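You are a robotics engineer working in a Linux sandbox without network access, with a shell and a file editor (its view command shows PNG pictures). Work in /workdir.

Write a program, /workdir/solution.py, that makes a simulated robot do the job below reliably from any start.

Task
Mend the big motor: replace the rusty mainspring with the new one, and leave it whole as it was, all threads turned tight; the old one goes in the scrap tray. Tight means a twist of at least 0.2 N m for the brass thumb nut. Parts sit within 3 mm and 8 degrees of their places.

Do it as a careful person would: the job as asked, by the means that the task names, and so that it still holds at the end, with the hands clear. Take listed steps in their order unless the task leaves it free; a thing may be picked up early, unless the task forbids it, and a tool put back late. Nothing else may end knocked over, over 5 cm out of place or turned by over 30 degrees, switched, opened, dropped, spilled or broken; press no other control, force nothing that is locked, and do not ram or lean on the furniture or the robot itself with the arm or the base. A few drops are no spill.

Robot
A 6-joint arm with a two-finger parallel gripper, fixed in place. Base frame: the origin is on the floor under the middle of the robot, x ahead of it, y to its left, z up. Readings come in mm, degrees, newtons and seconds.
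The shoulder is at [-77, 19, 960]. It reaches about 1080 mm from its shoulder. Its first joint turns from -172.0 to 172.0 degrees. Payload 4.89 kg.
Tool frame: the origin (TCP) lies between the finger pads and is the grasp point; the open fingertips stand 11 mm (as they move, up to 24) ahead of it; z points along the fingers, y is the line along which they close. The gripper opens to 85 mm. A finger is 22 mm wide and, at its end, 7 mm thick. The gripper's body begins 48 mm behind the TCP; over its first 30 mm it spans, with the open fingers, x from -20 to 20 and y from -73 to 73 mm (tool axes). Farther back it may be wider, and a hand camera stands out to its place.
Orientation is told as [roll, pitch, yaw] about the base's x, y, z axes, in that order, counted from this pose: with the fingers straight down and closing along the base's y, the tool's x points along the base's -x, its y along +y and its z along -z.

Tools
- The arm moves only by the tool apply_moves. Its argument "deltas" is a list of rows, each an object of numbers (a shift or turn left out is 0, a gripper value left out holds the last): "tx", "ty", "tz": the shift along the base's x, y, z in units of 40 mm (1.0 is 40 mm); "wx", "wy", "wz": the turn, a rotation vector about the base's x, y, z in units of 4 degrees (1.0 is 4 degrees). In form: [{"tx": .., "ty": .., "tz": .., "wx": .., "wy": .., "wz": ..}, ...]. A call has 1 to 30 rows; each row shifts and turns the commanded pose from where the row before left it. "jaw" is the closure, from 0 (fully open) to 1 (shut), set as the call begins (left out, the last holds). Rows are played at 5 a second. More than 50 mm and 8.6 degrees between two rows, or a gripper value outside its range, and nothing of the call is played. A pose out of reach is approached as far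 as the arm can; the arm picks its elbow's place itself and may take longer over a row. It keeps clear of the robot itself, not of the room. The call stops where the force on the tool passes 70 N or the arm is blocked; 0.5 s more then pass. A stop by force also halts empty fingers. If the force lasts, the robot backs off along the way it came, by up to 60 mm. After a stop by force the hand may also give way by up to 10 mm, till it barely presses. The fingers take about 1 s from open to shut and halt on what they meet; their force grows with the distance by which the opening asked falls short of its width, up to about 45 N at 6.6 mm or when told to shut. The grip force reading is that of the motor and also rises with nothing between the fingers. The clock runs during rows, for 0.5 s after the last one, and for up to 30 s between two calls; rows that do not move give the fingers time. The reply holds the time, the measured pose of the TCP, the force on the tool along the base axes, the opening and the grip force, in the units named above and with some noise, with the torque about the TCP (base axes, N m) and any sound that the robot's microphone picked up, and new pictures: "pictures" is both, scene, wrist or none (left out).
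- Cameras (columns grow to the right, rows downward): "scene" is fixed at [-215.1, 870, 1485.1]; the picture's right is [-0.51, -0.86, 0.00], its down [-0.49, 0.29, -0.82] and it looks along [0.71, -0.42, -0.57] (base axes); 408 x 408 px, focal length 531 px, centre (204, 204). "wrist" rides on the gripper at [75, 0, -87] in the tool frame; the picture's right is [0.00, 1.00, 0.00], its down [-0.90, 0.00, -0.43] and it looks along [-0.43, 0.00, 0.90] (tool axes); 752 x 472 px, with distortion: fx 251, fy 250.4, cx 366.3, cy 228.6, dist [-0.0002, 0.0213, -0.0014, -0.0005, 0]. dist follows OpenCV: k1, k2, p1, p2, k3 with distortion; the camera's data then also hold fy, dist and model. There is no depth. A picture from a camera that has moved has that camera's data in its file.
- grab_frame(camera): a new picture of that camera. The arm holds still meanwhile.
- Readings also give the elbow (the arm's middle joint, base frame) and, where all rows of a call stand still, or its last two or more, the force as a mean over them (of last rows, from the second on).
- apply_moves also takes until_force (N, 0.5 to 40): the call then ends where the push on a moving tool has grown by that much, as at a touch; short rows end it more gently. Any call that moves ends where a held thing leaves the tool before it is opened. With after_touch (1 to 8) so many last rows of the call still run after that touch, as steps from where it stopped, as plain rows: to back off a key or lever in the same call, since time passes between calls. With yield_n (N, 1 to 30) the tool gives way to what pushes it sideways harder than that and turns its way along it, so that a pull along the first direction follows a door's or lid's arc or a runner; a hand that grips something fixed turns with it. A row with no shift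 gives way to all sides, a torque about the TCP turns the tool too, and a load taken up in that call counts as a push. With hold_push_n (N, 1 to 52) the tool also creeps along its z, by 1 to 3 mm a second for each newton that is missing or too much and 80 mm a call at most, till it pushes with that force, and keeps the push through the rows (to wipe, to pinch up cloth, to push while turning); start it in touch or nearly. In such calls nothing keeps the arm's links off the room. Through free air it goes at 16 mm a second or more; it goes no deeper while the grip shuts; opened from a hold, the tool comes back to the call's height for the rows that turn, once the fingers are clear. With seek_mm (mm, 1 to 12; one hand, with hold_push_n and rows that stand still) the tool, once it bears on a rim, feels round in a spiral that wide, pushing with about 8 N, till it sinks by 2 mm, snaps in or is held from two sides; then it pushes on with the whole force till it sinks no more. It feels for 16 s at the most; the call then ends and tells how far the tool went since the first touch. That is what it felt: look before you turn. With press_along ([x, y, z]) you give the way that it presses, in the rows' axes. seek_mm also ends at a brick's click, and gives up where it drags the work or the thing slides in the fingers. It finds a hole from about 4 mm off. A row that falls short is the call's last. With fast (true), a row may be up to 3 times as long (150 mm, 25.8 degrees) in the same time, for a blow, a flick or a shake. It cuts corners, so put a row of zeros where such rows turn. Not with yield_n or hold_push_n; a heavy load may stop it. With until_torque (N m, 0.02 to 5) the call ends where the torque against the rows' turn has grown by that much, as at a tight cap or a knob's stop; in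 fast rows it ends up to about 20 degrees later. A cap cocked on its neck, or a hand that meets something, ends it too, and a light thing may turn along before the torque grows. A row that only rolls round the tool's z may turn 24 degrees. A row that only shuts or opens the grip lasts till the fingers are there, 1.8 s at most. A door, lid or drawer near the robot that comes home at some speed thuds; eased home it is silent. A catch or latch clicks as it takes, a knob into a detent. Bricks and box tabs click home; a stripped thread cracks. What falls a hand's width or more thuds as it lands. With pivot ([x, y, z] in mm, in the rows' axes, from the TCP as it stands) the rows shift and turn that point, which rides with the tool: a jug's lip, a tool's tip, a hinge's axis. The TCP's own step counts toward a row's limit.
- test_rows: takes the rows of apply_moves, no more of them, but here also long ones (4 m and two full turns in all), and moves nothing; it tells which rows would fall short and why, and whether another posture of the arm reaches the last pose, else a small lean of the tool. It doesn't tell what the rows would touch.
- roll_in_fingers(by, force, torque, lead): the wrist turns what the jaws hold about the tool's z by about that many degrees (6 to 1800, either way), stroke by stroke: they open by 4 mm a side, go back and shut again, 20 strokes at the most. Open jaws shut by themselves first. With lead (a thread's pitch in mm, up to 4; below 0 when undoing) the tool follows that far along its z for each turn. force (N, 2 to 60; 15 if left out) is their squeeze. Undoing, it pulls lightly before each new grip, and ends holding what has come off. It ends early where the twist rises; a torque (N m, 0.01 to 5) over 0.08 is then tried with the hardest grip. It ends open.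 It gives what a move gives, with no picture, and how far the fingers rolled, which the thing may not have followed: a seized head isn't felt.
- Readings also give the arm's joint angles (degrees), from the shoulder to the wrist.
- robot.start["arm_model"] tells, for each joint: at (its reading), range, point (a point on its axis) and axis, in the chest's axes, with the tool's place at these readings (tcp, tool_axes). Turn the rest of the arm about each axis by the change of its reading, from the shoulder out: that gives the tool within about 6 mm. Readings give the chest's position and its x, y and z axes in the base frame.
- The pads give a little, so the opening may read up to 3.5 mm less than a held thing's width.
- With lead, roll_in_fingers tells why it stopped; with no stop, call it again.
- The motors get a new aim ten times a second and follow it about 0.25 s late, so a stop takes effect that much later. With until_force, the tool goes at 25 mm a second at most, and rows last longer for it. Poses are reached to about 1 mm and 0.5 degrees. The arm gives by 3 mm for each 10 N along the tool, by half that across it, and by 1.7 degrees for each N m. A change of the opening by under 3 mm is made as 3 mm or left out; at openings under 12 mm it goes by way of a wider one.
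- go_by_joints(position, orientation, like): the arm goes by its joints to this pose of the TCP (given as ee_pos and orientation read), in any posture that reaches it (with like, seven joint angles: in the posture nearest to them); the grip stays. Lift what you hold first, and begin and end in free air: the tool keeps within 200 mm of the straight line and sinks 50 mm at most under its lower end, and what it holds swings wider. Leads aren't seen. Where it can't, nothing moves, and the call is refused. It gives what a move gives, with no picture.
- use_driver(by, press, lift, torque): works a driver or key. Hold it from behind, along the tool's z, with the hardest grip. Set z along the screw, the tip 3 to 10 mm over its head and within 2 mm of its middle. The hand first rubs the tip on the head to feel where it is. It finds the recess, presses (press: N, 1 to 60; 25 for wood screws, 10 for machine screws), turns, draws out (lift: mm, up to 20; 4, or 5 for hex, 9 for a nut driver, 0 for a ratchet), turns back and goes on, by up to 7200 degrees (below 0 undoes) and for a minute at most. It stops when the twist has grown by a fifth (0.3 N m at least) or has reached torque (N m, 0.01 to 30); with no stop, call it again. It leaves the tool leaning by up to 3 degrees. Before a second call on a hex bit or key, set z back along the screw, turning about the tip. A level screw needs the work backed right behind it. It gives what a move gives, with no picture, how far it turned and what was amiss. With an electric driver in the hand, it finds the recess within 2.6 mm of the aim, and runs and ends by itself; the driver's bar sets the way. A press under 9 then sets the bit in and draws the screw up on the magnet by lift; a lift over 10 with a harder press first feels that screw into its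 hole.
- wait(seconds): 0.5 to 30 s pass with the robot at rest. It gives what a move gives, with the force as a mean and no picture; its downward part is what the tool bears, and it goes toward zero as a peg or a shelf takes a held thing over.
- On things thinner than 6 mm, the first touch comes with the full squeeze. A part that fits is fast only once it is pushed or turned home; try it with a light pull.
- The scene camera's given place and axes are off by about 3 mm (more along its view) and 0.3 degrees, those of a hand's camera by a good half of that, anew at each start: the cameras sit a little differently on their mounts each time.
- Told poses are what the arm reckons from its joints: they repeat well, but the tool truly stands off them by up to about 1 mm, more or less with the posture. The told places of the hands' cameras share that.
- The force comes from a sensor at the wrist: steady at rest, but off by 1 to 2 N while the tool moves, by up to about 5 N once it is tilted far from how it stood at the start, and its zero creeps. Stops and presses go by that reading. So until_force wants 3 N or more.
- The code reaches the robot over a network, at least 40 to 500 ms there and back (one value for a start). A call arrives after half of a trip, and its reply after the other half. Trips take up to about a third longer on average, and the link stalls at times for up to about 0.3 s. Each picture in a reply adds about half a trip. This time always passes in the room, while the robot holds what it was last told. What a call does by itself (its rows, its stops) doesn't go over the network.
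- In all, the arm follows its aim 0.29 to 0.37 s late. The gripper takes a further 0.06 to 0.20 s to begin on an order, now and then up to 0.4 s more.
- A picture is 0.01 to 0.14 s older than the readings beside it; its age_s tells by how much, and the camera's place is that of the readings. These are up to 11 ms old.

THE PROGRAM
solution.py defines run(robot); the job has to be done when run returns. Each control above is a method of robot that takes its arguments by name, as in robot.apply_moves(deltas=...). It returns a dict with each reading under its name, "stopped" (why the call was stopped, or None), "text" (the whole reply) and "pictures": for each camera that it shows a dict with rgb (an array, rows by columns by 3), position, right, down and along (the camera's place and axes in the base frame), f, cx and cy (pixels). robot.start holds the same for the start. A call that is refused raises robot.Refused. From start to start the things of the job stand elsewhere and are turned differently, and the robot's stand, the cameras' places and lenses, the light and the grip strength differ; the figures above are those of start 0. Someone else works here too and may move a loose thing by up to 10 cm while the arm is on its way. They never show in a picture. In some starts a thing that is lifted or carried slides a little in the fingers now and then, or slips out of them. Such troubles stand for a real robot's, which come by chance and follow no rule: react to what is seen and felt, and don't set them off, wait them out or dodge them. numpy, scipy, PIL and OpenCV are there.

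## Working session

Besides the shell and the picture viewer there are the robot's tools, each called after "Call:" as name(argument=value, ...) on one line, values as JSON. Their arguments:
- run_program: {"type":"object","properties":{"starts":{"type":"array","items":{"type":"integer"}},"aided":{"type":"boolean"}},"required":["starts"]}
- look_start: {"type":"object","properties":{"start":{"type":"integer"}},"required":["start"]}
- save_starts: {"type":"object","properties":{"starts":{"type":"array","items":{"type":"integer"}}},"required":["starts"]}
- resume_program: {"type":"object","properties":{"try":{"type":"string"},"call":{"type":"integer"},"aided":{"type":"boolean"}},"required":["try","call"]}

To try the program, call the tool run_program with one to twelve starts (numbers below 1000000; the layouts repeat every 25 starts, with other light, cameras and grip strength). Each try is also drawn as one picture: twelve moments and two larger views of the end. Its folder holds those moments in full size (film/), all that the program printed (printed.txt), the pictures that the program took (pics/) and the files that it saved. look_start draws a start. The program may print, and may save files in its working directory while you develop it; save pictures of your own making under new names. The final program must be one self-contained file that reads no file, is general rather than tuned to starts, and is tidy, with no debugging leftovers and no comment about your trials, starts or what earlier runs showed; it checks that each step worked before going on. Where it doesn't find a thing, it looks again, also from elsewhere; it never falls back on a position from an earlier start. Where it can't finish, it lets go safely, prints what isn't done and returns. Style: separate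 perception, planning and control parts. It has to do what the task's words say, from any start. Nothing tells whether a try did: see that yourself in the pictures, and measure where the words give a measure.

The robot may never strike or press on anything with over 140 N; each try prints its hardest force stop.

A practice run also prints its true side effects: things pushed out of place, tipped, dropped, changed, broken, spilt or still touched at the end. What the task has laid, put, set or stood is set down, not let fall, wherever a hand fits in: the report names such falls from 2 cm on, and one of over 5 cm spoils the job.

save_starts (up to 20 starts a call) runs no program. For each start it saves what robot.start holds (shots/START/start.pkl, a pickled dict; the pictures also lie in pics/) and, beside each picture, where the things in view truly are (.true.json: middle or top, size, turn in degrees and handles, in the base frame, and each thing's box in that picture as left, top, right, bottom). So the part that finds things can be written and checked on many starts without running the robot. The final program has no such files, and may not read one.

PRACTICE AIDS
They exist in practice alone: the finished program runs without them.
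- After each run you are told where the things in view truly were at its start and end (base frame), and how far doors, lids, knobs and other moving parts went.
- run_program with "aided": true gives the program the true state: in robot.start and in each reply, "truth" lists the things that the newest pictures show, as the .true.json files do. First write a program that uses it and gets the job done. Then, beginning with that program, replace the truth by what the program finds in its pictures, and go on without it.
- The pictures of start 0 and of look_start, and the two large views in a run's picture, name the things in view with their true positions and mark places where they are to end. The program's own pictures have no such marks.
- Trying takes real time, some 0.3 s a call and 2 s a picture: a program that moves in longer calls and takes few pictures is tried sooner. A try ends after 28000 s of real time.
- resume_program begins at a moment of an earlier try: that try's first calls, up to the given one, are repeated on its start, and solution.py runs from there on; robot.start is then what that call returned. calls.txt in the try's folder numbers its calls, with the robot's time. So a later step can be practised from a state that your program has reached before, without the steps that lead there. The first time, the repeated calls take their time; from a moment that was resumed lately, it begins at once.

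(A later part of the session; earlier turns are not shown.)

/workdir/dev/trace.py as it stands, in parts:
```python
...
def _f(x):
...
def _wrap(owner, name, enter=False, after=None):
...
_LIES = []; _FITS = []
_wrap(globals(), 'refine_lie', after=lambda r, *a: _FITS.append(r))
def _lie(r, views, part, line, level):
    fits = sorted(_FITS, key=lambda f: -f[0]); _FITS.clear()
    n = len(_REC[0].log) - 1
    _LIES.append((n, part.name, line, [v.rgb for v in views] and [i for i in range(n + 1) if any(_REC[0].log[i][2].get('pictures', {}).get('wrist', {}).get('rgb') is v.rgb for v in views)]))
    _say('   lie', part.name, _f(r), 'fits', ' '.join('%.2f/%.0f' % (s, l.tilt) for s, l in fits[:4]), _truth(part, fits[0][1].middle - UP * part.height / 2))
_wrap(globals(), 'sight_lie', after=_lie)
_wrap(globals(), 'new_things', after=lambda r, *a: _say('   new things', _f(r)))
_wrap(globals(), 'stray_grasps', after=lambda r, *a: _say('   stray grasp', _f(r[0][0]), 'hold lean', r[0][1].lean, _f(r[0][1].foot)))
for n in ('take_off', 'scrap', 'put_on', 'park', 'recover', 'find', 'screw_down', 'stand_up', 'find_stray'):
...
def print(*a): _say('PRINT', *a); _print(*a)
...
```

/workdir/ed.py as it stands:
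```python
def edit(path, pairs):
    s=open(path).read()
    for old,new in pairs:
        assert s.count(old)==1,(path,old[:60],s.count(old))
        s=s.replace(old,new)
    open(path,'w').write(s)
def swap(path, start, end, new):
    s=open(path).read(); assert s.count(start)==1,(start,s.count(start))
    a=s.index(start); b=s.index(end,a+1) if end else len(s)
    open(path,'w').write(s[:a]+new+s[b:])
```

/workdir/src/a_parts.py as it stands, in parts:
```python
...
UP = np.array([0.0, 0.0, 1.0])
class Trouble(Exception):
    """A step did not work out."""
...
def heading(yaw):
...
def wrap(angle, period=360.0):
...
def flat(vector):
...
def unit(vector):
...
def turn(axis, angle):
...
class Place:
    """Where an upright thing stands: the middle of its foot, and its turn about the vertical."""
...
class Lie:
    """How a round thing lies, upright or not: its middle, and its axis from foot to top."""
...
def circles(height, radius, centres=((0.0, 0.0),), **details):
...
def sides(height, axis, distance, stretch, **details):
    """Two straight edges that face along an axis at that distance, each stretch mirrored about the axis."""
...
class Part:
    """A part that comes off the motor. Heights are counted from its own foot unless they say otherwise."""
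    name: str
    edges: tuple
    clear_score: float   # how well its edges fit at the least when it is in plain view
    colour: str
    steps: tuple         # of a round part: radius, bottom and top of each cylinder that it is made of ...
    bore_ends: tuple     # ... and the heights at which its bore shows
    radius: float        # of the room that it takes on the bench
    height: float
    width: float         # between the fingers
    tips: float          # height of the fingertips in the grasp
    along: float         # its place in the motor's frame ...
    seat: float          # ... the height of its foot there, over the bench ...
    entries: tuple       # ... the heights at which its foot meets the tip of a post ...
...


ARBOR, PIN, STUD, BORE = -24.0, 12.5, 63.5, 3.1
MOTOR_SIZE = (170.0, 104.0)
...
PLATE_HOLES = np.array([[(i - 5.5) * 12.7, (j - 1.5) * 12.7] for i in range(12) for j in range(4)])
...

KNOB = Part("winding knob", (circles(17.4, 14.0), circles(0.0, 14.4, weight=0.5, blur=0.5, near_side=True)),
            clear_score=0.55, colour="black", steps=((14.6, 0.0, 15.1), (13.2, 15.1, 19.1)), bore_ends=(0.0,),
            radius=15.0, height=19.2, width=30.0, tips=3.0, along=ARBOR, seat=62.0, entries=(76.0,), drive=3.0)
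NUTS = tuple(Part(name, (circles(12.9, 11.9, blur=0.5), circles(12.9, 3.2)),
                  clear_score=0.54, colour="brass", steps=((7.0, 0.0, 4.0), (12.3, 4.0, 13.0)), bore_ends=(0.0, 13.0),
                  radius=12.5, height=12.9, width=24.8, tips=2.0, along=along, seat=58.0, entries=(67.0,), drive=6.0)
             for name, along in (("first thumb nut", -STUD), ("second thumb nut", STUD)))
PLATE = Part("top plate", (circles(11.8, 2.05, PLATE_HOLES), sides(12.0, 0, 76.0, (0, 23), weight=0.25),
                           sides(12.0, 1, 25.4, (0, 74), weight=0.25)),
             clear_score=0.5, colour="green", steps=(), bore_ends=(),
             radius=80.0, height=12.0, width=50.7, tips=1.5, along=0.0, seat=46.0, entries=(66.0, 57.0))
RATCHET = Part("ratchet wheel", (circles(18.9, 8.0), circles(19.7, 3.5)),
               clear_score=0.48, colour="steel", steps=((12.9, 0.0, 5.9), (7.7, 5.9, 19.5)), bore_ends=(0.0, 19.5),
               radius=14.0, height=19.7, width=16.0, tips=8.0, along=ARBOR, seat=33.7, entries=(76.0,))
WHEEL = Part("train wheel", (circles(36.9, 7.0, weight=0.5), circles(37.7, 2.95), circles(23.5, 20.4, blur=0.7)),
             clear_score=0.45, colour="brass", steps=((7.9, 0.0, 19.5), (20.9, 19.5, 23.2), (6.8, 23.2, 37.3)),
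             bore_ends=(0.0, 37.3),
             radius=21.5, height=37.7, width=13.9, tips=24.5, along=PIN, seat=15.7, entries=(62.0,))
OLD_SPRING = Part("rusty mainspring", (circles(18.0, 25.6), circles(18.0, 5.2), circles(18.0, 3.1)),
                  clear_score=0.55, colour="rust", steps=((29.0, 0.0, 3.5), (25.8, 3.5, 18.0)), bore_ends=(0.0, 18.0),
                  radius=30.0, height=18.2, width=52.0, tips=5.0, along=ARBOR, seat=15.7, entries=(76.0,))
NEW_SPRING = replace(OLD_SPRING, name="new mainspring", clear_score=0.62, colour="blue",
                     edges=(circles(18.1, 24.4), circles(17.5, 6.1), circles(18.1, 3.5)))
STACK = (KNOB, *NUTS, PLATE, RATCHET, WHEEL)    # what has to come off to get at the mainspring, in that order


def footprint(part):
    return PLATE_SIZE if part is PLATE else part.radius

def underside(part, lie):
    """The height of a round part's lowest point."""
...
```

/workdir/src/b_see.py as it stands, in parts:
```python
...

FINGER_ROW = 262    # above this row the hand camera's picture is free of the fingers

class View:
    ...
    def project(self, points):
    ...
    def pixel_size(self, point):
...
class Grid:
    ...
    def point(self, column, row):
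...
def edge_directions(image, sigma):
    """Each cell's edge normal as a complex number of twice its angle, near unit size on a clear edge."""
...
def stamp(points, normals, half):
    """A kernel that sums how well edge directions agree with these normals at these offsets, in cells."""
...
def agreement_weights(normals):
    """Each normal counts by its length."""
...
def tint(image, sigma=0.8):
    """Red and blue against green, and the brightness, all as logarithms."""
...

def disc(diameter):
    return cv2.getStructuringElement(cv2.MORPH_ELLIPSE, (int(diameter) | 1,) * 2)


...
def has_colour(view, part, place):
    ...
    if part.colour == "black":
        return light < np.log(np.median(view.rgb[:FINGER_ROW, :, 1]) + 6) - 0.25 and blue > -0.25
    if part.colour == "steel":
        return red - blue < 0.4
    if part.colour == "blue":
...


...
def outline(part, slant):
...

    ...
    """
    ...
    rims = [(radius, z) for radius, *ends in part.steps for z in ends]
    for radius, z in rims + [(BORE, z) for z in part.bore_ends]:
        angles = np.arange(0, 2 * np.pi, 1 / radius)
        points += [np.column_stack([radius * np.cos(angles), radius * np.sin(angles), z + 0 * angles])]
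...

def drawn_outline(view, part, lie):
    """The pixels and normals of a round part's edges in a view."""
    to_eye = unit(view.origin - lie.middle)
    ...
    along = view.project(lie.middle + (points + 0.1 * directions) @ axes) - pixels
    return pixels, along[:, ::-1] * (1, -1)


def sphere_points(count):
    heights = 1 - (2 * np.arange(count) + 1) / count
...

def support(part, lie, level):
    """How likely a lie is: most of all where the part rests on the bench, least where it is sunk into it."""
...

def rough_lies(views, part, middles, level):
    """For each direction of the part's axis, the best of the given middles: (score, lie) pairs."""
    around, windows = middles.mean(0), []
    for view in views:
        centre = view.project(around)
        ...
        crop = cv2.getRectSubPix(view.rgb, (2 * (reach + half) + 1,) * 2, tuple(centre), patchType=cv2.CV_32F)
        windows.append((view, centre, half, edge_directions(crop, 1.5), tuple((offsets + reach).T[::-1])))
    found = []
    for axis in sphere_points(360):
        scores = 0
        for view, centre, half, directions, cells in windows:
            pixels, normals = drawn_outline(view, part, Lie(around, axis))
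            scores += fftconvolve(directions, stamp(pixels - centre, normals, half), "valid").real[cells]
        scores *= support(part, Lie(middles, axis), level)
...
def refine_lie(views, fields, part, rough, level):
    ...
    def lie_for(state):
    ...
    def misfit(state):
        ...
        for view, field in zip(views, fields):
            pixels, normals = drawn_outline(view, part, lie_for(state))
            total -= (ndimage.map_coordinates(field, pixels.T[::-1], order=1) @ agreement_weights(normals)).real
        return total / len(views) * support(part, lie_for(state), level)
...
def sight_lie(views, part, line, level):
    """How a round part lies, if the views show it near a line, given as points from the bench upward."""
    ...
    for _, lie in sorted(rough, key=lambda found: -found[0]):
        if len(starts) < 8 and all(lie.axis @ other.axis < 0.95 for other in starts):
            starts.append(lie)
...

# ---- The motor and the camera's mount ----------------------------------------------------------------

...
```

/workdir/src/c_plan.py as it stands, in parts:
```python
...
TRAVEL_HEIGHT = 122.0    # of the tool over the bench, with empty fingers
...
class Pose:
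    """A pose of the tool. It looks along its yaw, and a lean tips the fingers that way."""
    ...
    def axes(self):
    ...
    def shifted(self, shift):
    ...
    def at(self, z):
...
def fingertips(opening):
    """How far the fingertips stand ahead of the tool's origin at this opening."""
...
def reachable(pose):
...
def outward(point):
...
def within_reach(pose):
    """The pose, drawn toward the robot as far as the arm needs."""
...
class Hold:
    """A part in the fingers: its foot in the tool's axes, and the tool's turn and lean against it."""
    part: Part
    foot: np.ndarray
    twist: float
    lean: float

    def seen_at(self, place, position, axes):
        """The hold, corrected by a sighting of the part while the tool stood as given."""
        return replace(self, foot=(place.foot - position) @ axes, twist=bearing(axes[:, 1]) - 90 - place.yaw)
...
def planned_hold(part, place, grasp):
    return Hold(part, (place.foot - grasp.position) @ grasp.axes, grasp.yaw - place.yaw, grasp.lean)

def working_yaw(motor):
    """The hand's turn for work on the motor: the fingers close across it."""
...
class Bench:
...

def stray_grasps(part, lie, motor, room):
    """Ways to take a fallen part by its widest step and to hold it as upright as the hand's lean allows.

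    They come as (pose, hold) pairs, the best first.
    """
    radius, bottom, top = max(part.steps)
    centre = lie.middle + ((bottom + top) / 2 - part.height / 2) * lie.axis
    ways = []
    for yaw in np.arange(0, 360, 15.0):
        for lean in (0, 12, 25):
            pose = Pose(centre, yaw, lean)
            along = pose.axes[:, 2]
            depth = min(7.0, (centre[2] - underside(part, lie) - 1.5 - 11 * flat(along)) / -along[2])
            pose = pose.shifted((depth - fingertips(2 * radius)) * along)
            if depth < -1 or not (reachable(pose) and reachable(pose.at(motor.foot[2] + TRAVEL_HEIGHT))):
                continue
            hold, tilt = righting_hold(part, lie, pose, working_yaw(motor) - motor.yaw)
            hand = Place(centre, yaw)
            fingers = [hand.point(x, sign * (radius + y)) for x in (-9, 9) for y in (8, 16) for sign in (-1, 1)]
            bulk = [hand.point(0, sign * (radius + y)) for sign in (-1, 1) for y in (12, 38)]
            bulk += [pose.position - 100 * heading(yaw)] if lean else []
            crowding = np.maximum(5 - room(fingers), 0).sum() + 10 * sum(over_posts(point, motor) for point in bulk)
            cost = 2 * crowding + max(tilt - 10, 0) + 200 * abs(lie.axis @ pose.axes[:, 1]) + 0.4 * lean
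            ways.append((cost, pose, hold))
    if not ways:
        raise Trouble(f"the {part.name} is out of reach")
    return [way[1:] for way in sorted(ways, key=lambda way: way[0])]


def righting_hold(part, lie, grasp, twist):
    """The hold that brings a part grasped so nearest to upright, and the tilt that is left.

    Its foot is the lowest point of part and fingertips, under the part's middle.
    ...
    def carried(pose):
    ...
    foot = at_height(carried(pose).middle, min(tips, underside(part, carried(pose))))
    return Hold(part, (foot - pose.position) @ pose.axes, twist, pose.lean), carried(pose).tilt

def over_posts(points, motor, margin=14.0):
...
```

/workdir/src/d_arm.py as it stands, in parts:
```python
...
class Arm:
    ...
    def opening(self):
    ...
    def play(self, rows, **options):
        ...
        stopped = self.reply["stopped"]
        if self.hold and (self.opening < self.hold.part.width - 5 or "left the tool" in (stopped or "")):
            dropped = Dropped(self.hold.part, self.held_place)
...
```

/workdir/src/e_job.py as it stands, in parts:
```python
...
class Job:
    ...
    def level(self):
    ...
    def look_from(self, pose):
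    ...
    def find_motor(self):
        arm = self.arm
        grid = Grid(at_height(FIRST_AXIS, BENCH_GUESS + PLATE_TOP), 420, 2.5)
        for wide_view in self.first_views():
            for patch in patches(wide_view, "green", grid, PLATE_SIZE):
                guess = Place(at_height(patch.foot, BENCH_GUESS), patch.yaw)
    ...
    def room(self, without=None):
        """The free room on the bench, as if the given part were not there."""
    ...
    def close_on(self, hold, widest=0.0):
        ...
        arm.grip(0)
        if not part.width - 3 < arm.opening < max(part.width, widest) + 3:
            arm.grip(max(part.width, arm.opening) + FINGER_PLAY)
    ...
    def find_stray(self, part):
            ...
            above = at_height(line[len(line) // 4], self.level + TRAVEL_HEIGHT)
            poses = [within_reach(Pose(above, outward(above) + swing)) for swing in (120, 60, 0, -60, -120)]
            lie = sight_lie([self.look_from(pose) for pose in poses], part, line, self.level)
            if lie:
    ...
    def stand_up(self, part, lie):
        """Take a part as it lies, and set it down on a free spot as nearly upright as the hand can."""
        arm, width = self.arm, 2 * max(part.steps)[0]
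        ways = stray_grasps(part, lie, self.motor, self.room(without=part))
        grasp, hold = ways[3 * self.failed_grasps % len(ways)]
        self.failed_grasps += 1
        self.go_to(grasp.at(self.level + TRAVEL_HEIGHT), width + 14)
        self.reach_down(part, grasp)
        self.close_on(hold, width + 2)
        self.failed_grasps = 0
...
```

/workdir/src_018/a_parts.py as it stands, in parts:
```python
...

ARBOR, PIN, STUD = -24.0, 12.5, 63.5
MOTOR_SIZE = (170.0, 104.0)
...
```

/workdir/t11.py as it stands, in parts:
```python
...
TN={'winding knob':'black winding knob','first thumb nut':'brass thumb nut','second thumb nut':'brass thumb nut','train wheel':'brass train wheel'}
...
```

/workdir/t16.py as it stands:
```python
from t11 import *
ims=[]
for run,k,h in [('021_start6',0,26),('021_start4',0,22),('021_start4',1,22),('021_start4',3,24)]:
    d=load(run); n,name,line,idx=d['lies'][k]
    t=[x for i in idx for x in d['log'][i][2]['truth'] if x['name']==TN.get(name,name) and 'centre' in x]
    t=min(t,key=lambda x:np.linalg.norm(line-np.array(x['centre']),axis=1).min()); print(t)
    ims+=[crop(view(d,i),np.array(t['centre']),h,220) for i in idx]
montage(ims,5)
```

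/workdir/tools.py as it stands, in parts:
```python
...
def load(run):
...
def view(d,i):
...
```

View /workdir/pics/a.png

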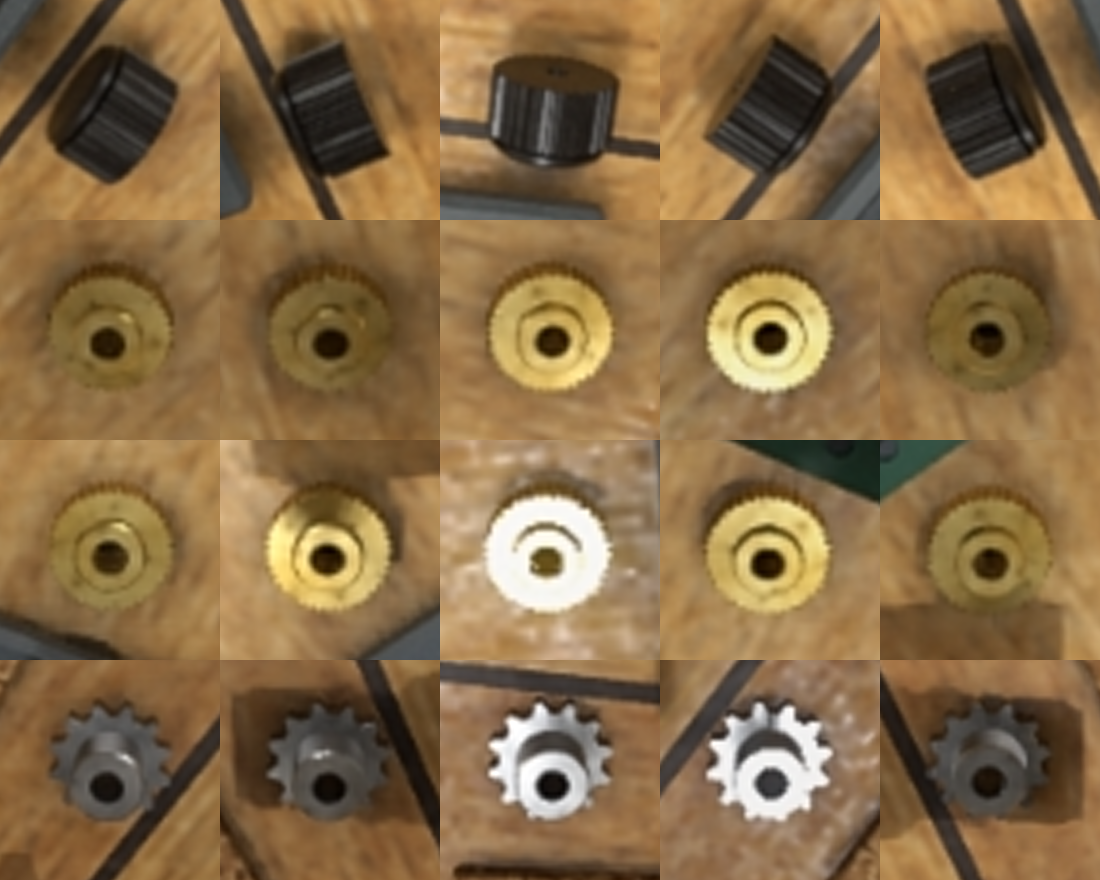

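```bash
cd /workdir && python3 t7.py 021_start1 92 99 knob | cut -c1-220; python3 t7.py 021_start1 114 119 knob | cut -c1-220; ls runs/021_start1/film | head -20
```

```text
92 apply {'deltas': 1, 'pictures': 'wrist'} 216.2 [406.4, 779.1, 882.9] [0.1, 0.0, -53.9] w 85.3 [-0.1, 0.0, 0.2]  black win [399.0, 783.0, 775.0] t90 y-133.0
93 apply {'deltas': 7, 'jaw': 0.4917647058823529} 230.1 [395.1, 786.4, 881.9] [-0.2, -24.9, -44.8] w 43.7 [0.9, -0.3, -0.1] 
94 apply {'deltas': 19, 'until_force': 8.0} 234.7 [395.2, 786.2, 787.8] [-0.2, -24.9, -44.8] w 43.7 [0.2, 0.1, 0.7] 
95 apply {'deltas': 2} 235.9 [396.2, 786.0, 789.1] [-0.2, -24.9, -44.8] w 43.7 [0.3, 0.0, 0.8] 
96 apply {'deltas': 3, 'jaw': 1.0} 237.9 [396.2, 785.9, 788.9] [0.0, -25.2, -44.9] w 0.0 [0.4, -0.2, 0.5] 
97 apply {'deltas': 3, 'jaw': 0.43529411764705883} 240.0 [396.2, 785.9, 788.9] [0.0, -25.2, -44.9] w 48.1 [0.5, 0.2, 0.5] 
98 apply {'deltas': 10} 242.8 [395.6, 786.5, 882.4] [0.0, -25.1, -44.9] w 48.1 [0.6, -0.1, 0.1] 
99 apply {'deltas': 7, 'jaw': 0.0} 245.1 [395.8, 786.0, 882.8] [-0.1, 0.1, -45.0] w 85.3 [0.3, 0.4, 0.0] 
114 apply {'deltas': 1, 'pictures': 'wrist'} 282.9 [466.9, 790.0, 882.7] [-0.1, -0.3, -57.4] w 85.3 [0.1, -0.1, 0.2]  black win [467.0, 792.0, 775.0] t90 y-42.0
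115 apply {'deltas': 2, 'jaw': 0.4917647058823529} 297.0 [466.8, 790.0, 882.5] [0.3, 0.2, -57.4] w 42.8 [-0.2, 0.1, 0.4] 
116 apply {'deltas': 19, 'jaw': 0.4917647058823529} 301.6 [465.6, 788.3, 882.4] [-0.1, 0.1, 60.2] w 42.8 [0.5, -0.3, 0.4] 
117 apply {'deltas': 7, 'jaw': 0.4917647058823529} 303.9 [465.2, 786.9, 881.9] [-0.1, -25.0, 60.1] w 42.8 [1.4, 0.4, -0.2] 
118 apply {'deltas': 19, 'until_force': 8.0} 306.2 [465.0, 787.5, 855.1] [-0.3, -25.1, 60.1] w 42.8 [2.1, 1.2, 1.9] stopped in row 9: the force on the tool 
119 apply {'deltas': 5} 308.0 [464.9, 787.0, 881.4] [-0.1, -25.1, 60.0] w 42.8 [1.5, 0.1, -0.6] 
00_0s.png
01_18s.png
02_45s.png
03_74s.png
04_102s.png
05_143s.png
06_179s.png
07_230s.png
08_297s.png
09_398s.png
10_507s.png
11_603s.png
```

```bash
cd /workdir && python3 - <<'EOF'
from ed import *
s=open('src/a_parts.py').read()
s=s.replace("""    bore_ends: tuple     # ... and the heights at which its bore shows
""","""    bore_ends: tuple     # ... the heights at which its bore shows ...
    rests: tuple         # ... and the tilts at which it can lie on the bench
""")
open('src/a_parts.py','w').write(s)
swap('src/a_parts.py', 'KNOB = Part("winding knob"', 'NEW_SPRING = replace', '''KNOB = Part("winding knob", (circles(17.4, 14.0), circles(0.0, 14.4, weight=0.5, blur=0.5, near_side=True)),
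            clear_score=0.55, colour="black",
            steps=((14.6, 0.0, 15.1), (13.2, 15.1, 19.1)), bore_ends=(0.0,), rests=(0, 90, 180),
            radius=15.0, height=19.2, width=30.0, tips=3.0, along=ARBOR, seat=62.0, entries=(76.0,), drive=3.0)
NUTS = tuple(Part(name, (circles(12.9, 11.9, blur=0.5), circles(12.9, 3.2)),
                  clear_score=0.54, colour="brass",
                  steps=((7.0, 0.0, 4.0), (12.3, 4.0, 13.0)), bore_ends=(0.0, 13.0), rests=(0, 90, 180),
                  radius=12.5, height=12.9, width=24.8, tips=2.0, along=along, seat=58.0, entries=(67.0,), drive=6.0)
             for name, along in (("first thumb nut", -STUD), ("second thumb nut", STUD)))
PLATE = Part("top plate", (circles(11.8, 2.05, PLATE_HOLES), sides(12.0, 0, 76.0, (0, 23), weight=0.25),
                           sides(12.0, 1, 25.4, (0, 74), weight=0.25)),
             clear_score=0.5, colour="green", steps=(), bore_ends=(), rests=(),
             radius=80.0, height=12.0, width=50.7, tips=1.5, along=0.0, seat=46.0, entries=(66.0, 57.0))
RATCHET = Part("ratchet wheel", (circles(18.9, 8.0), circles(19.7, 3.5)),
               clear_score=0.48, colour="steel",
               steps=((12.9, 0.0, 5.9), (7.7, 5.9, 19.5)), bore_ends=(0.0, 19.5), rests=(0, 111, 180),
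               radius=14.0, height=19.7, width=16.0, tips=8.0, along=ARBOR, seat=33.7, entries=(76.0,))
WHEEL = Part("train wheel", (circles(36.9, 7.0, weight=0.5), circles(37.7, 2.95), circles(23.5, 20.4, blur=0.7)),
             clear_score=0.45, colour="brass",
             steps=((7.9, 0.0, 19.5), (20.9, 19.5, 23.2), (6.8, 23.2, 37.3)), bore_ends=(0.0, 37.3),
             rests=(0, 57, 135, 180),
             radius=21.5, height=37.7, width=13.9, tips=24.5, along=PIN, seat=15.7, entries=(62.0,))
OLD_SPRING = Part("rusty mainspring", (circles(18.0, 25.6), circles(18.0, 5.2), circles(18.0, 3.1)),
                  clear_score=0.55, colour="rust",
                  steps=((29.0, 0.0, 3.5), (25.8, 3.5, 18.0)), bore_ends=(0.0, 18.0), rests=(0, 180),
                  radius=30.0, height=18.2, width=52.0, tips=5.0, along=ARBOR, seat=15.7, entries=(76.0,))
''')
swap('src/a_parts.py', "def underside(part, lie):", None, '''def extent(part, lie, direction):
    """How far a round part reaches from its middle in a direction."""
    along = lie.axis @ direction
    return max((z - part.height / 2) * along + radius * np.sqrt(max(1 - along ** 2, 0))
               for radius, *ends in part.steps for z in ends)


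def underside(part, lie):
    return lie.middle[..., 2] - extent(part, lie, -UP)
''')
swap('src/b_see.py', "def sphere_points(count):", "def rough_lies(", '''def trial_axes(part):
    """Directions all over the sphere, with those among them at which the part rests on the bench."""
    tilts = sorted({*part.rests, *range(12, 180, 13)})
    return [turn("yz", (tilt, yaw)) @ UP for tilt in tilts
            for yaw in np.linspace(0, 360, int(30 * np.sin(np.radians(tilt))) + 1, endpoint=False)]


def likelihood(part, lie, level):
    """How likely a lie is: most of all at rest on the bench, least of all sunk into it."""
    gap = underside(part, lie) - level
    unrest = (gap / 2.5) ** 2 + min((lie.tilt - rest) / 10 for rest in part.rests if True) ** 2
    unrest = (gap / 2.5) ** 2 + min(abs(lie.tilt - rest) / 10 for rest in part.rests) ** 2
    return np.interp(gap, (-8, -2), (0.5, 1.0)) * (0.85 + 0.15 * np.exp(-unrest))


''')
s=open('src/b_see.py').read()
s=s.replace("    unrest = (gap / 2.5) ** 2 + min((lie.tilt - rest) / 10 for rest in part.rests if True) ** 2\n","")
s=s.replace("support(part,","likelihood(part,").replace("sphere_points(360)","trial_axes(part)")
s=s.replace("lie.axis @ other.axis < 0.95","lie.axis @ other.axis < 0.8")
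s=s.replace('''    """The pixels and normals of a round part's edges in a view."""''','''    """The pixels and normals of a round part's edges in a view, and a weight that grows with their length."""''')
s=s.replace("    return pixels, along[:, ::-1] * (1, -1)\n","    return pixels, along[:, ::-1] * (1, -1), (np.hypot(*along.T).sum() * view.pixel_size(lie.middle) / (1.6 * part.radius)) ** ALPHA\n")
s=s.replace("""            pixels, normals = drawn_outline(view, part, Lie(around, axis))
            scores += fftconvolve""","""            pixels, normals, weight = drawn_outline(view, part, Lie(around, axis))
            scores += weight * fftconvolve""")
s=s.replace("""            pixels, normals = drawn_outline(view, part, lie_for(state))
            total -= (ndimage""","""            pixels, normals, weight = drawn_outline(view, part, lie_for(state))
            total -= weight * (ndimage""")
s=s.replace("FINGER_ROW = 262 ","ALPHA = 0.5\nFINGER_ROW = 262 ")
open('src/b_see.py','w').write(s)
EOF
cat > t13.py <<'EOF'
import tools, time
from t11 import *
def cases(runs):
    for run in runs:
        d=load(run); seen=[]
        for k,(n,name,line,idx) in enumerate(d['lies']):
            part=[p for p in (*STACK,OLD_SPRING,NEW_SPRING) if p.name==name][0]
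            t=[x for i in idx for x in d['log'][i][2]['truth'] if x['name']==TN.get(name,name) and 'centre' in x]
            t=min(t,key=lambda x:np.linalg.norm(line-np.array(x['centre']),axis=1).min()) if t else None
            if t and np.linalg.norm(line-np.array(t['centre']),axis=1).min()>45: t=None
            if not t or any(np.linalg.norm(np.array(t['centre'])-s)<6 and tl==t['tilt'] for s,tl in seen): continue
            seen.append((np.array(t['centre']),t['tilt']))
            yield run,k,d,part,line,[view(d,i) for i in idx],t
FITS=[]
_r=tools.refine_lie
def _rl(*a):
    r=_r(*a); FITS.append(r); return r
tools.refine_lie=_rl
def test(runs):
    for run,k,d,part,line,vs,t in cases(runs):
        FITS.clear(); t0=time.time(); r=tools.sight_lie(vs,part,line,d['foot'][2])
        f=sorted(FITS,key=lambda f:-f[0]); b=f[0][1]
        o=next(((s,l) for s,l in f if l.axis@b.axis<0.8),(0,b))
        e=np.linalg.norm(b.middle-t['centre'])
        print(run[:3],run[9:],k,part.name[-9:],'true',t['tilt'],'%.2f t%.0f e%.1f'%(f[0][0],b.tilt,e),'next %.2f t%.0f'%(o[0]/f[0][0],o[1].tilt),'BAD' if e>4 or abs(b.tilt-t['tilt'])>12 else '',flush=True)
if __name__=='__main__':
    for a in sys.argv[1].split(','):
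        if '=' in a: setattr(tools,a.split('=')[0],float(a.split('=')[1]))
    test(sys.argv[2:] or ['019_start14','019_start19','020_start3','020_start23']+['021_start%d'%s for s in (1,4,5,6)])
EOF
export OMP_NUM_THREADS=1; (timeout 560 python3 t13.py ALPHA=0 > o1 2>&1 & timeout 560 python3 t13.py ALPHA=0.5 > o2 2>&1; wait); paste -d'|' o1 <(sed 's/.*true [0-9]* //' o2)
```

```text
019 14 0 ding knob true 0 0.61 t1 e1.4 next 0.88 t180 |0.70 t1 e1.4 next 0.73 t180 
019 19 0 thumb nut true 0 0.47 t1 e1.5 next 0.63 t178 |0.42 t1 e1.5 next 0.76 t178 
019 19 1 thumb nut true 90 0.16 t28 e4.7 next 0.95 t73 BAD|0.16 t73 e100.7 next 0.93 t92 BAD
020 3 0 thumb nut true 90 0.32 t89 e0.7 next 0.74 t81 |0.31 t90 e0.7 next 0.72 t81 
020 3 1 het wheel true 110 0.29 t111 e1.6 next 0.71 t3 |0.29 t111 e1.8 next 0.76 t3 
020 3 2 ain wheel true 57 0.35 t57 e0.7 next 0.64 t139 |0.36 t57 e0.6 next 0.62 t139 
020 3 3 ainspring true 180 0.65 t180 e0.2 next 0.59 t19 |0.57 t179 e0.3 next 0.74 t21 
020 23 0 ding knob true 90 0.48 t89 e1.4 next 0.84 t2 |0.50 t89 e1.5 next 0.91 t2 
020 23 1 thumb nut true 90 0.28 t89 e0.9 next 0.68 t36 |0.28 t90 e0.9 next 0.65 t84 
020 23 2 ain wheel true 57 0.31 t56 e0.7 next 0.78 t138 |0.32 t56 e1.3 next 0.75 t140 
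020 23 3 ainspring true 180 0.59 t180 e0.7 next 0.58 t18 |0.52 t180 e0.8 next 0.74 t18 
021 1 0 ding knob true 90 0.45 t89 e0.6 next 0.74 t146 |0.48 t89 e0.4 next 0.77 t32 
021 1 1 ding knob true 90 0.45 t89 e0.2 next 0.78 t2 |0.48 t89 e0.3 next 0.84 t3 
021 1 2 ding knob true 90 0.36 t89 e0.4 next 0.86 t17 |0.38 t89 e0.3 next 0.91 t18 
021 4 0 thumb nut true 180 0.51 t1 e1.0 next 0.91 t180 BAD|0.50 t180 e1.1 next 0.91 t1 
021 4 1 thumb nut true 180 0.52 t1 e0.9 next 0.97 t180 BAD|0.55 t180 e1.0 next 0.85 t1 
021 4 2 het wheel true 15 0.26 t6 e2.0 next 0.65 t163 |0.27 t6 e2.0 next 0.54 t164 
021 4 3 het wheel true 0 0.30 t3 e1.6 next 0.77 t176 |0.32 t3 e1.5 next 0.60 t177 
021 4 4 het wheel true 0 0.32 t2 e1.3 next 0.70 t177 |0.35 t2 e1.4 next 0.61 t102 
021 4 5 ain wheel true 0 0.54 t1 e0.6 next 0.70 t178 |0.53 t1 e0.6 next 0.72 t178 
021 4 6 ainspring true 24 0.40 t23 e0.7 next 0.90 t179 |0.39 t26 e2.4 next 0.92 t19 
021 4 7 ainspring true 0 0.64 t0 e0.8 next 0.66 t180 |0.68 t0 e0.8 next 0.55 t180 
021 4 8 ain wheel true 57 0.30 t57 e2.0 next 0.66 t129 |0.33 t57 e1.7 next 0.65 t129 
021 4 9 ain wheel true 57 0.32 t57 e0.5 next 0.69 t132 |0.34 t57 e0.7 next 0.68 t132 
021 4 10 ain wheel true 0 0.55 t0 e0.3 next 0.74 t179 |0.55 t1 e0.4 next 0.76 t179 
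021 4 11 het wheel true 110 0.36 t109 e1.5 next 0.53 t154 |0.36 t109 e1.5 next 0.46 t152 
021 4 12 het wheel true 0 0.35 t3 e1.7 next 0.70 t179 |0.38 t3 e1.6 next 0.57 t179 
021 5 0 ding knob true 180 0.64 t180 e0.6 next 0.95 t3 |0.69 t2 e1.7 next 0.88 t180 BAD
021 5 1 ding knob true 90 0.41 t89 e0.5 next 0.83 t93 |0.43 t89 e0.4 next 0.83 t4 
021 5 2 ding knob true 0 0.59 t1 e1.7 next 0.88 t180 |0.67 t1 e1.7 next 0.73 t180 
021 5 3 thumb nut true 0 0.39 t12 e28.8 next 0.66 t158 BAD|0.35 t12 e28.7 next 0.80 t158 BAD
021 6 0 ding knob true 90 0.45 t89 e1.0 next 0.84 t1 |0.47 t90 e1.0 next 0.91 t1 
```

```bash
cd /workdir && python3 - <<'EOF'
from ed import *
edit('src/b_see.py', [("ALPHA = 0.5\n", "ALPHA = 0.25\nSIGMA = 1.2\n"),
("""        windows.append((view, centre, half, edge_directions(crop, 1.5), tuple((offsets + reach).T[::-1])))
""", """        windows.append((view, centre, half, edge_directions(crop, SIGMA), tuple((offsets + reach).T[::-1])))
        light += tint(crop, 3.0)[..., 2][tuple((offsets + reach + half).T[::-1])] - usual_light(view)
    plausible = light > -0.9 * len(views) if part.colour == "brass" else True
"""),
("    around, windows = middles.mean(0), []\n", "    around, windows, light = middles.mean(0), [], 0.0\n"),
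("scores *= likelihood(part, Lie(middles, axis), level)", "scores *= plausible * likelihood(part, Lie(middles, axis), level)"),
("light < np.log(np.median(view.rgb[:FINGER_ROW, :, 1]) + 6) - 0.25", "light < usual_light(view) - 0.25"),
("def disc(diameter):", """def usual_light(view):
    return np.log(np.median(view.rgb[:FINGER_ROW, :, 1]) + 6)


def disc(diameter):"""),
("len(starts) < 8", "len(starts) < 12")])

edit('src/c_plan.py', [
('''    """A part in the fingers: its foot in the tool's axes, and the tool's turn and lean against it."""''',
 '''    """A part in the fingers: its foot in the tool's axes, the tool's turn and lean against it, and the opening."""'''),
("    twist: float\n    lean: float\n\n    def seen_at", "    twist: float\n    lean: float\n    width: float\n\n    def seen_at"),
("grasp.yaw - place.yaw, grasp.lean)", "grasp.yaw - place.yaw, grasp.lean, part.width)"),
("twist, pose.lean), carried(pose).tilt", "twist, pose.lean, narrowest), carried(pose).tilt"),
("    return Hold(part, (foot - pose.position) @ pose.axes,", "    narrowest = min(part.width, part.height)\n    return Hold(part, (foot - pose.position) @ pose.axes,")])
swap('src/c_plan.py', "def stray_grasps(", "def righting_hold(", '''def stray_grasps(part, lie, motor, room):
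    """Ways to take a fallen part, as (pose, its width there, hold), the best first.

    Taken across its widest step it can be turned toward upright; any other way it is only moved into the open.
    """
    _, bottom, top = max(part.steps)
    ways = []
    for yaw in np.arange(0, 360, 10.0):
        across = heading(yaw + 90)
        left, right = extent(part, lie, across), extent(part, lie, -across)
        step = ((bottom + top) / 2 - part.height / 2) * lie.axis
        hand, half = Place(lie.middle + step + ((left - right) / 2 - step @ across) * across, yaw), (left + right) / 2
        fingers = [hand.point(x, sign * (half + y)) for x in (-9, 9) for y in (6, 15) for sign in (-1, 1)]
        bulk = [hand.point(x, sign * (half + y)) for x, y in ((-9, 12), (9, 12), (0, 38)) for sign in (-1, 1)]
        for lean in (0, 12, 25):
            pose = Pose(hand.foot, yaw, lean)
            along = pose.axes[:, 2]
            depth = min(7.0, (hand.foot[2] - underside(part, lie) - 1.5 - 11 * flat(along)) / -along[2])
            pose = pose.shifted((depth - fingertips(2 * half)) * along)
            if depth < -1 or not (reachable(pose) and reachable(pose.at(motor.foot[2] + TRAVEL_HEIGHT))):
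                continue
            hold, tilt = righting_hold(part, lie, pose, working_yaw(motor) - motor.yaw)
            behind = [hand.point(-back * lean / 25) for back in (40, 80, 120)]
            crowding = np.maximum(5 - room(fingers), 0).sum() + 40 * over_posts(np.array(bulk + behind), motor, 5).sum()
            cost = 2 * crowding + min(max(tilt - 10, 0) + 200 * abs(lie.axis @ across), 90 + tilt / 3) + 0.4 * lean
            ways.append((cost, pose, 2 * half, hold))
    if not ways:
        raise Trouble(f"the {part.name} is out of reach")
    return [way[1:] for way in sorted(ways, key=lambda way: way[0])]


''')
edit('src/d_arm.py', [("self.opening < self.hold.part.width - 5", "self.opening < self.hold.width - 5")])
edit('src/e_job.py', [
("if not part.width - 3 < arm.opening < max(part.width, widest) + 3:", "if not hold.width - 3 < arm.opening < max(hold.width, widest) + 3:"),
("""            poses = [within_reach(Pose(above, outward(above) + swing)) for swing in (120, 60, 0, -60, -120)]
""", """            yaws = outward(above) + np.linspace(120, -120, 6) + wrap(13 * self.failed_grasps, 40)
            poses = [within_reach(Pose(above - back * heading(yaw), yaw)) for yaw, back in zip(yaws, (0, 70) * 3)]
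"""),
("""        arm, width = self.arm, 2 * max(part.steps)[0]
        ways = stray_grasps(part, lie, self.motor, self.room(without=part))
        grasp, hold = ways[3 * self.failed_grasps % len(ways)]
""", """        arm = self.arm
        ways = stray_grasps(part, lie, self.motor, self.room(without=part))
        grasp, width, hold = ways[self.failed_grasps ** 2 % len(ways)]
"""),
("self.close_on(hold, width + 2)", "self.close_on(hold, width)")])
edit('dev/trace.py', [("'hold lean', r[0][1].lean, _f(r[0][1].foot)", "'width', _f(r[0][1]), 'hold lean', r[0][2].lean, _f(r[0][2].foot)")])
EOF
export OMP_NUM_THREADS=1; (timeout 570 python3 t13.py ALPHA=0.25 019_start19 020_start23 021_start5 021_start6 021_start1 > o1 2>&1 & timeout 570 python3 t13.py ALPHA=0.25 021_start4 020_start3 > o2 2>&1; wait); cat o1 o2
```

```text
019 19 0 thumb nut true 0 0.44 t1 e1.6 next 0.69 t178 
019 19 1 thumb nut true 90 0.16 t73 e99.9 next 0.96 t28 BAD
020 23 0 ding knob true 90 0.49 t89 e1.5 next 0.87 t2 
020 23 1 thumb nut true 90 0.28 t89 e0.8 next 0.66 t56 
020 23 2 ain wheel true 57 0.32 t56 e1.3 next 0.76 t140 
020 23 3 ainspring true 180 0.55 t180 e0.7 next 0.65 t18 
021 5 0 ding knob true 180 0.65 t3 e1.8 next 0.96 t180 BAD
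021 5 1 ding knob true 90 0.42 t89 e0.4 next 0.83 t93 
021 5 2 ding knob true 0 0.63 t1 e1.7 next 0.80 t180 
021 5 3 thumb nut true 0 0.60 t1 e0.9 next 0.67 t178 
021 6 0 ding knob true 90 0.46 t89 e1.0 next 0.88 t1 
021 1 0 ding knob true 90 0.46 t89 e0.6 next 0.74 t32 
021 1 1 ding knob true 90 0.46 t89 e0.2 next 0.81 t3 
021 1 2 ding knob true 90 0.42 t13 e58.4 next 0.90 t89 BAD
021 4 0 thumb nut true 180 0.49 t1 e1.0 next 1.00 t180 BAD
021 4 1 thumb nut true 180 0.53 t180 e1.0 next 0.93 t2 
021 4 2 het wheel true 15 0.26 t6 e2.1 next 0.55 t168 
021 4 3 het wheel true 0 0.31 t3 e1.5 next 0.69 t176 
021 4 4 het wheel true 0 0.33 t2 e1.4 next 0.62 t177 
021 4 5 ain wheel true 0 0.54 t1 e0.6 next 0.71 t178 
021 4 6 ainspring true 24 0.41 t23 e0.8 next 0.86 t20 
021 4 7 ainspring true 0 0.66 t0 e0.8 next 0.61 t180 
021 4 8 ain wheel true 57 0.32 t57 e1.9 next 0.65 t129 
021 4 9 ain wheel true 57 0.33 t57 e0.4 next 0.68 t132 
021 4 10 ain wheel true 0 0.55 t1 e0.4 next 0.75 t179 
021 4 11 het wheel true 110 0.36 t111 e1.3 next 0.44 t91 
021 4 12 het wheel true 0 0.36 t3 e1.7 next 0.63 t179 
020 3 0 thumb nut true 90 0.31 t89 e0.7 next 0.74 t80 
020 3 1 het wheel true 110 0.29 t111 e1.8 next 0.74 t3 
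020 3 2 ain wheel true 57 0.35 t57 e0.6 next 0.70 t123 
020 3 3 ainspring true 180 0.61 t180 e0.1 next 0.66 t20 
```

```bash
cd /workdir && sed -i "s/for run,k,h in \[.*\]:/for run,k,h in [('021_start5',0,22),('021_start5',2,22),('021_start1',2,70)]:/" t16.py && sed -i "s/ims+=\[crop(view(d,i),np.array(t\['centre'\]),h,220) for i in idx\]/ims+=[255*(crop(view(d,i),np.array(t['centre']),h,220)\/255)**0.6 for i in idx]/" t16.py && python3 t16.py
```

```text
{'name': 'black winding knob', 'centre': [546.0, 717.0, 769.0], 'size': [30.0, 30.0, 19.0], 'yaw': -87.0, 'tilt': 180, 'foot_top_z': [760.0, 779.0]}
{'name': 'black winding knob', 'centre': [327.0, 712.0, 769.0], 'size': [30.0, 30.0, 19.0], 'yaw': 173.0, 'tilt': 0, 'foot_top_z': [760.0, 779.0]}
{'name': 'black winding knob', 'centre': [467.0, 792.0, 775.0], 'size': [30.0, 30.0, 19.0], 'yaw': -42.0, 'tilt': 90, 'foot_top_z': [754.0, 796.0]}
```

View /workdir/pics/a.png

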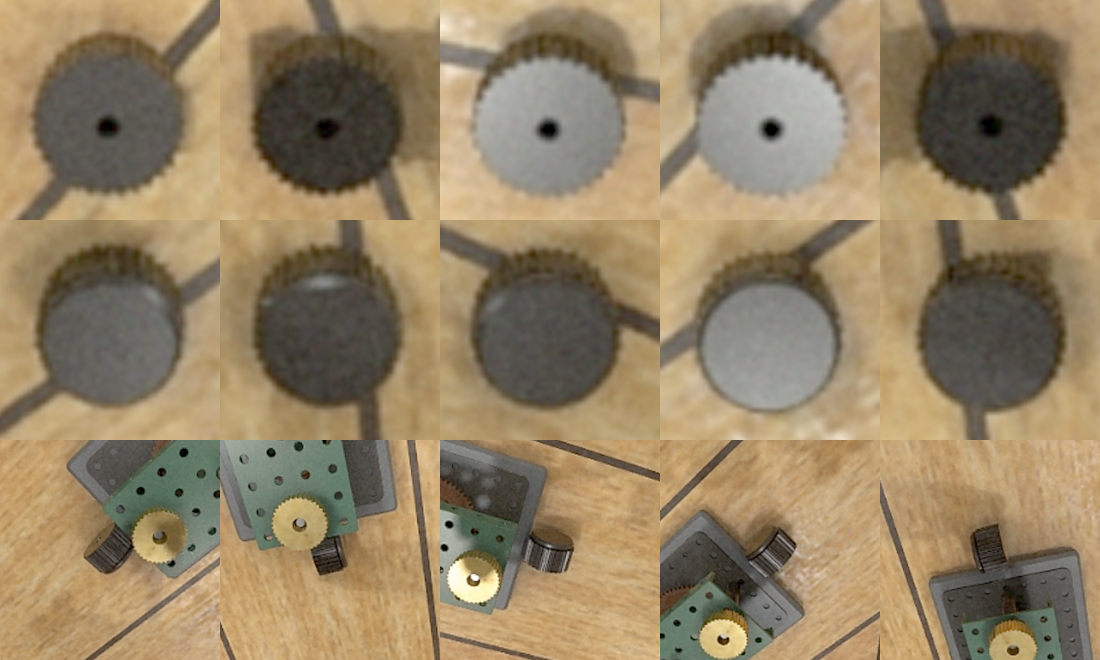

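```bash
cd /workdir && python3 - <<'EOF'
from ed import *
edit('src/a_parts.py', [
("    bore_ends: tuple     # ... the heights at which its bore shows ...", "    bores: tuple         # ... radius and height of each open end of its bore ..."),
("bore_ends=(0.0,)", "bores=((2.0, 0.0),)"),
("bore_ends=(0.0, 13.0)", "bores=((3.2, 0.0), (3.2, 13.0))"),
("bore_ends=(), ", "bores=(), "),
("bore_ends=(0.0, 19.5)", "bores=((3.2, 0.0), (3.2, 19.5))"),
("bore_ends=(0.0, 37.3),\n             rests=(0, 57, 135, 180),", "\n             bores=((2.9, 0.0), (2.9, 37.3)), rests=(0, 57, 135, 180),"),
("bore_ends=(0.0, 18.0)", "bores=((3.1, 0.0), (3.1, 18.0))"),
("ARBOR, PIN, STUD, BORE = -24.0, 12.5, 63.5, 3.1", "ARBOR, PIN, STUD = -24.0, 12.5, 63.5")])
s=open('src/a_parts.py').read().replace(", \n",",\n"); open('src/a_parts.py','w').write(s)
edit('src/b_see.py', [("""    for radius, z in rims + [(BORE, z) for z in part.bore_ends]:
""", """    rims = [rim for last, rim in zip([(0, 0)] + rims, rims) if flat(np.subtract(rim, last)) > 2]
    for radius, z in rims + list(part.bores):
"""),
("""    plausible = light > -0.9 * len(views) if part.colour == "brass" else True
""", """    plausible = {"brass": light > -0.9 * len(views), "black": light < -0.3 * len(views)}.get(part.colour, True)
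""")])
EOF
export OMP_NUM_THREADS=1; (timeout 570 python3 t13.py ALPHA=0.5 019_start14 019_start19 020_start23 021_start5 021_start6 021_start1 > o1 2>&1 & timeout 570 python3 t13.py ALPHA=0.5 021_start4 020_start3 > o2 2>&1; wait); cat o1 o2 | awk '/BAD/ || $(NF-1)>0.74'
```

```text
019 14 0 ding knob true 0 0.65 t0 e1.1 next 0.80 t180 
019 19 0 thumb nut true 0 0.42 t1 e1.4 next 0.76 t178 
019 19 1 thumb nut true 90 0.17 t73 e99.8 next 0.91 t92 BAD
020 23 0 ding knob true 90 0.50 t89 e1.3 next 0.88 t2 
020 23 2 ain wheel true 57 0.32 t56 e1.3 next 0.76 t141 
021 5 0 ding knob true 180 0.62 t3 e2.0 next 0.95 t180 BAD
021 5 1 ding knob true 90 0.42 t89 e0.5 next 0.85 t93 
021 5 2 ding knob true 0 0.63 t1 e1.6 next 0.79 t180 
021 6 0 ding knob true 90 0.45 t89 e1.0 next 0.87 t1 
021 1 0 ding knob true 90 0.46 t89 e0.5 next 0.76 t33 
021 1 1 ding knob true 90 0.46 t90 e0.3 next 0.82 t3 
021 1 2 ding knob true 90 0.37 t11 e58.2 next 0.98 t89 BAD
021 4 0 thumb nut true 180 0.51 t180 e1.1 next 0.91 t1 
021 4 1 thumb nut true 180 0.55 t180 e1.0 next 0.85 t1 
021 4 6 ainspring true 24 0.39 t26 e2.4 next 0.93 t19 
021 4 10 ain wheel true 0 0.54 t1 e0.3 next 0.76 t179 
```

```bash
cd /workdir && python3 - <<'EOF'
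from ed import *
swap('src/b_see.py', "def likelihood(part, lie, level):", "# ---- The motor and the camera's mount", '''class LieFinder:
    """Fits a round part's outline to several views of it, on a bench at that level."""

    def __init__(self, views, part, level):
        self.views, self.part, self.level = views, part, level
        images = [view.rgb.astype(np.float32) for view in views]
        self.fields = [edge_directions(image, 0.9) for image in images]
        self.lights = [tint(image, 3.0)[..., 2] - usual_light(view) for image, view in zip(images, views)]

    def bright_as_it_should_be(self, middles):
        light = np.mean([ndimage.map_coordinates(light, view.project(middles).T[::-1], order=1)
                         for view, light in zip(self.views, self.lights)], axis=0)
        return {"brass": light > -0.9, "black": light < -0.4}.get(self.part.colour, True)

    def likelihood(self, lie):
        """How likely a lie is: most of all at rest on the bench, least of all sunk into it."""
        gap = underside(self.part, lie) - self.level
        unrest = (gap / 2.5) ** 2 + min(abs(lie.tilt - rest) / 10 for rest in self.part.rests) ** 2
        return np.interp(gap, (-8, -2), (0.5, 1.0)) * (0.85 + 0.15 * np.exp(-unrest))

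    def rough_lies(self, middles):
        """For each direction of the part's axis, the best of the given middles: (score, lie) pairs."""
        part, around, windows = self.part, middles.mean(0), []
        for view in self.views:
            centre = view.project(around)
            offsets = np.round(view.project(middles) - centre).astype(int)
            reach = np.abs(offsets).max()
            half = int(1.6 * np.hypot(part.radius, part.height / 2) / view.pixel_size(around)) + 3
            crop = cv2.getRectSubPix(view.rgb, (2 * (reach + half) + 1,) * 2, tuple(centre), patchType=cv2.CV_32F)
            windows.append((view, centre, half, edge_directions(crop, SIGMA), tuple((offsets + reach).T[::-1])))
        plausible, found = self.bright_as_it_should_be(middles), []
        for axis in trial_axes(part):
            scores = 0
            for view, centre, half, directions, cells in windows:
                pixels, normals, weight = drawn_outline(view, part, Lie(around, axis))
                scores += weight * fftconvolve(directions, stamp(pixels - centre, normals, half), "valid").real[cells]
            scores *= plausible * self.likelihood(Lie(middles, axis)) / len(windows)
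            found.append((scores.max(), Lie(middles[np.argmax(scores)], axis)))
        return found

    def score(self, lie):
        fits = []
        for view, field in zip(self.views, self.fields):
            pixels, normals, weight = drawn_outline(view, self.part, lie)
            fits.append(weight * ndimage.map_coordinates(field, pixels.T[::-1], order=1) @ agreement_weights(normals))
        return float(np.mean(fits).real * self.likelihood(lie) * np.all(self.bright_as_it_should_be(lie.middle[None])))

    def refine(self, rough):
        across = np.linalg.svd(rough.axis[None])[2][1:]

        def lie_for(state):
            return Lie(rough.middle + state[:3], unit(rough.axis + state[3:] @ across / 15))

        options = {"initial_simplex": np.vstack([np.zeros(5), 1.2 * np.eye(5)]), "xatol": 0.1, "fatol": 0.002}
        best = minimize(lambda state: -self.score(lie_for(state)), np.zeros(5), method="Nelder-Mead", options=options)
        return lie_for(best.x)

    def find_near(self, line):
        """How the part lies, if the views show it near a line, given as points from the bench upward."""
        span = np.arange(-1, 1.01, 0.05) * (10 + 0.6 * self.part.radius)
        middles = (line[:, None] + [(x, y, 0) for x in span for y in span]).reshape(-1, 3)
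        starts = []
        for layer in np.array_split(middles, 2):
            taken = []
            for _, lie in sorted(self.rough_lies(layer), key=lambda found: -found[0]):
                if len(taken) < 7 and all(lie.axis @ other.axis < 0.8 for other in taken):
                    taken.append(lie)
            starts += taken
        lie = max(map(self.refine, starts), key=self.score)
        return lie if self.score(lie) > 0.18 else None


''')
edit('src/b_see.py', [("""    for radius, z in rims + list(part.bores):
""", """    for radius, z in rims + 3 * list(part.bores):
"""), ("ALPHA = 0.25", "ALPHA = 0.5")])
edit('src/e_job.py', [("lie = sight_lie([self.look_from(pose) for pose in poses], part, line, self.level)", "lie = LieFinder([self.look_from(pose) for pose in poses], part, self.level).find_near(line)")])
edit('dev/trace.py', [("_wrap(globals(), 'refine_lie', after=lambda r, *a: _FITS.append(r))", "_wrap(LieFinder, 'refine', after=lambda r, f, *a: _FITS.append((f.score(r), r)))"),
("def _lie(r, views, part, line, level):\n", "def _lie(r, finder, line):\n    views, part = finder.views, finder.part\n"),
("_wrap(globals(), 'sight_lie', after=_lie)", "_wrap(LieFinder, 'find_near', after=_lie)")])
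edit('t13.py', [("""_r=tools.refine_lie
def _rl(*a):
    r=_r(*a); FITS.append(r); return r
tools.refine_lie=_rl
""", """_r=LieFinder.refine
def _rl(f,*a):
    r=_r(f,*a); FITS.append((f.score(r),r)); return r
LieFinder.refine=_rl
"""), ("tools.sight_lie(vs,part,line,d['foot'][2])", "LieFinder(vs,part,d['foot'][2]).find_near(line)"),
("else '',flush=True)", "else '-','%.0fs'%(time.time()-t0),flush=True)")])
EOF
export OMP_NUM_THREADS=1; (timeout 575 python3 t13.py ALPHA=0.5 019_start14 019_start19 020_start23 021_start5 021_start6 021_start1 > o1 2>&1 & timeout 575 python3 t13.py ALPHA=0.5 021_start4 020_start3 > o2 2>&1; wait); cat o1 o2 | wc -l; cat o1 o2 | awk '/BAD/ || $(NF-3)>0.74 || /rror/'
```

```text
32
019 14 0 ding knob true 0 0.65 t0 e1.1 next 0.75 t180 - 9s
019 19 0 thumb nut true 0 0.56 t0 e1.3 next 0.80 t179 - 9s
019 19 1 thumb nut true 90 0.26 t98 e60.2 next 0.94 t74 BAD 8s
020 23 0 ding knob true 90 0.50 t90 e1.2 next 0.87 t2 - 8s
020 23 1 thumb nut true 90 0.30 t89 e0.7 next 0.84 t94 - 8s
021 5 0 ding knob true 180 0.65 t180 e0.5 next 0.96 t3 - 13s
021 5 1 ding knob true 90 0.42 t90 e0.3 next 0.84 t93 - 14s
021 5 2 ding knob true 0 0.63 t1 e1.5 next 0.75 t180 - 14s
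021 5 3 thumb nut true 0 0.70 t0 e0.9 next 0.78 t179 - 16s
021 6 0 ding knob true 90 0.46 t89 e1.0 next 0.85 t3 - 13s
021 1 1 ding knob true 90 0.46 t90 e0.4 next 0.82 t3 - 13s
021 1 2 ding knob true 90 0.37 t89 e0.4 next 0.75 t1 - 12s
021 4 0 thumb nut true 180 0.63 t180 e1.0 next 0.94 t0 - 15s
021 4 1 thumb nut true 180 0.67 t180 e0.9 next 0.90 t1 - 13s
021 4 3 het wheel true 0 0.44 t3 e1.3 next 0.80 t179 - 19s
021 4 4 het wheel true 0 0.47 t2 e1.1 next 0.75 t178 - 15s
021 4 5 ain wheel true 0 0.60 t1 e0.6 next 0.75 t177 - 25s
021 4 6 ainspring true 24 0.46 t24 e0.4 next 0.77 t24 - 24s
021 4 10 ain wheel true 0 0.62 t0 e0.3 next 0.78 t179 - 24s
```

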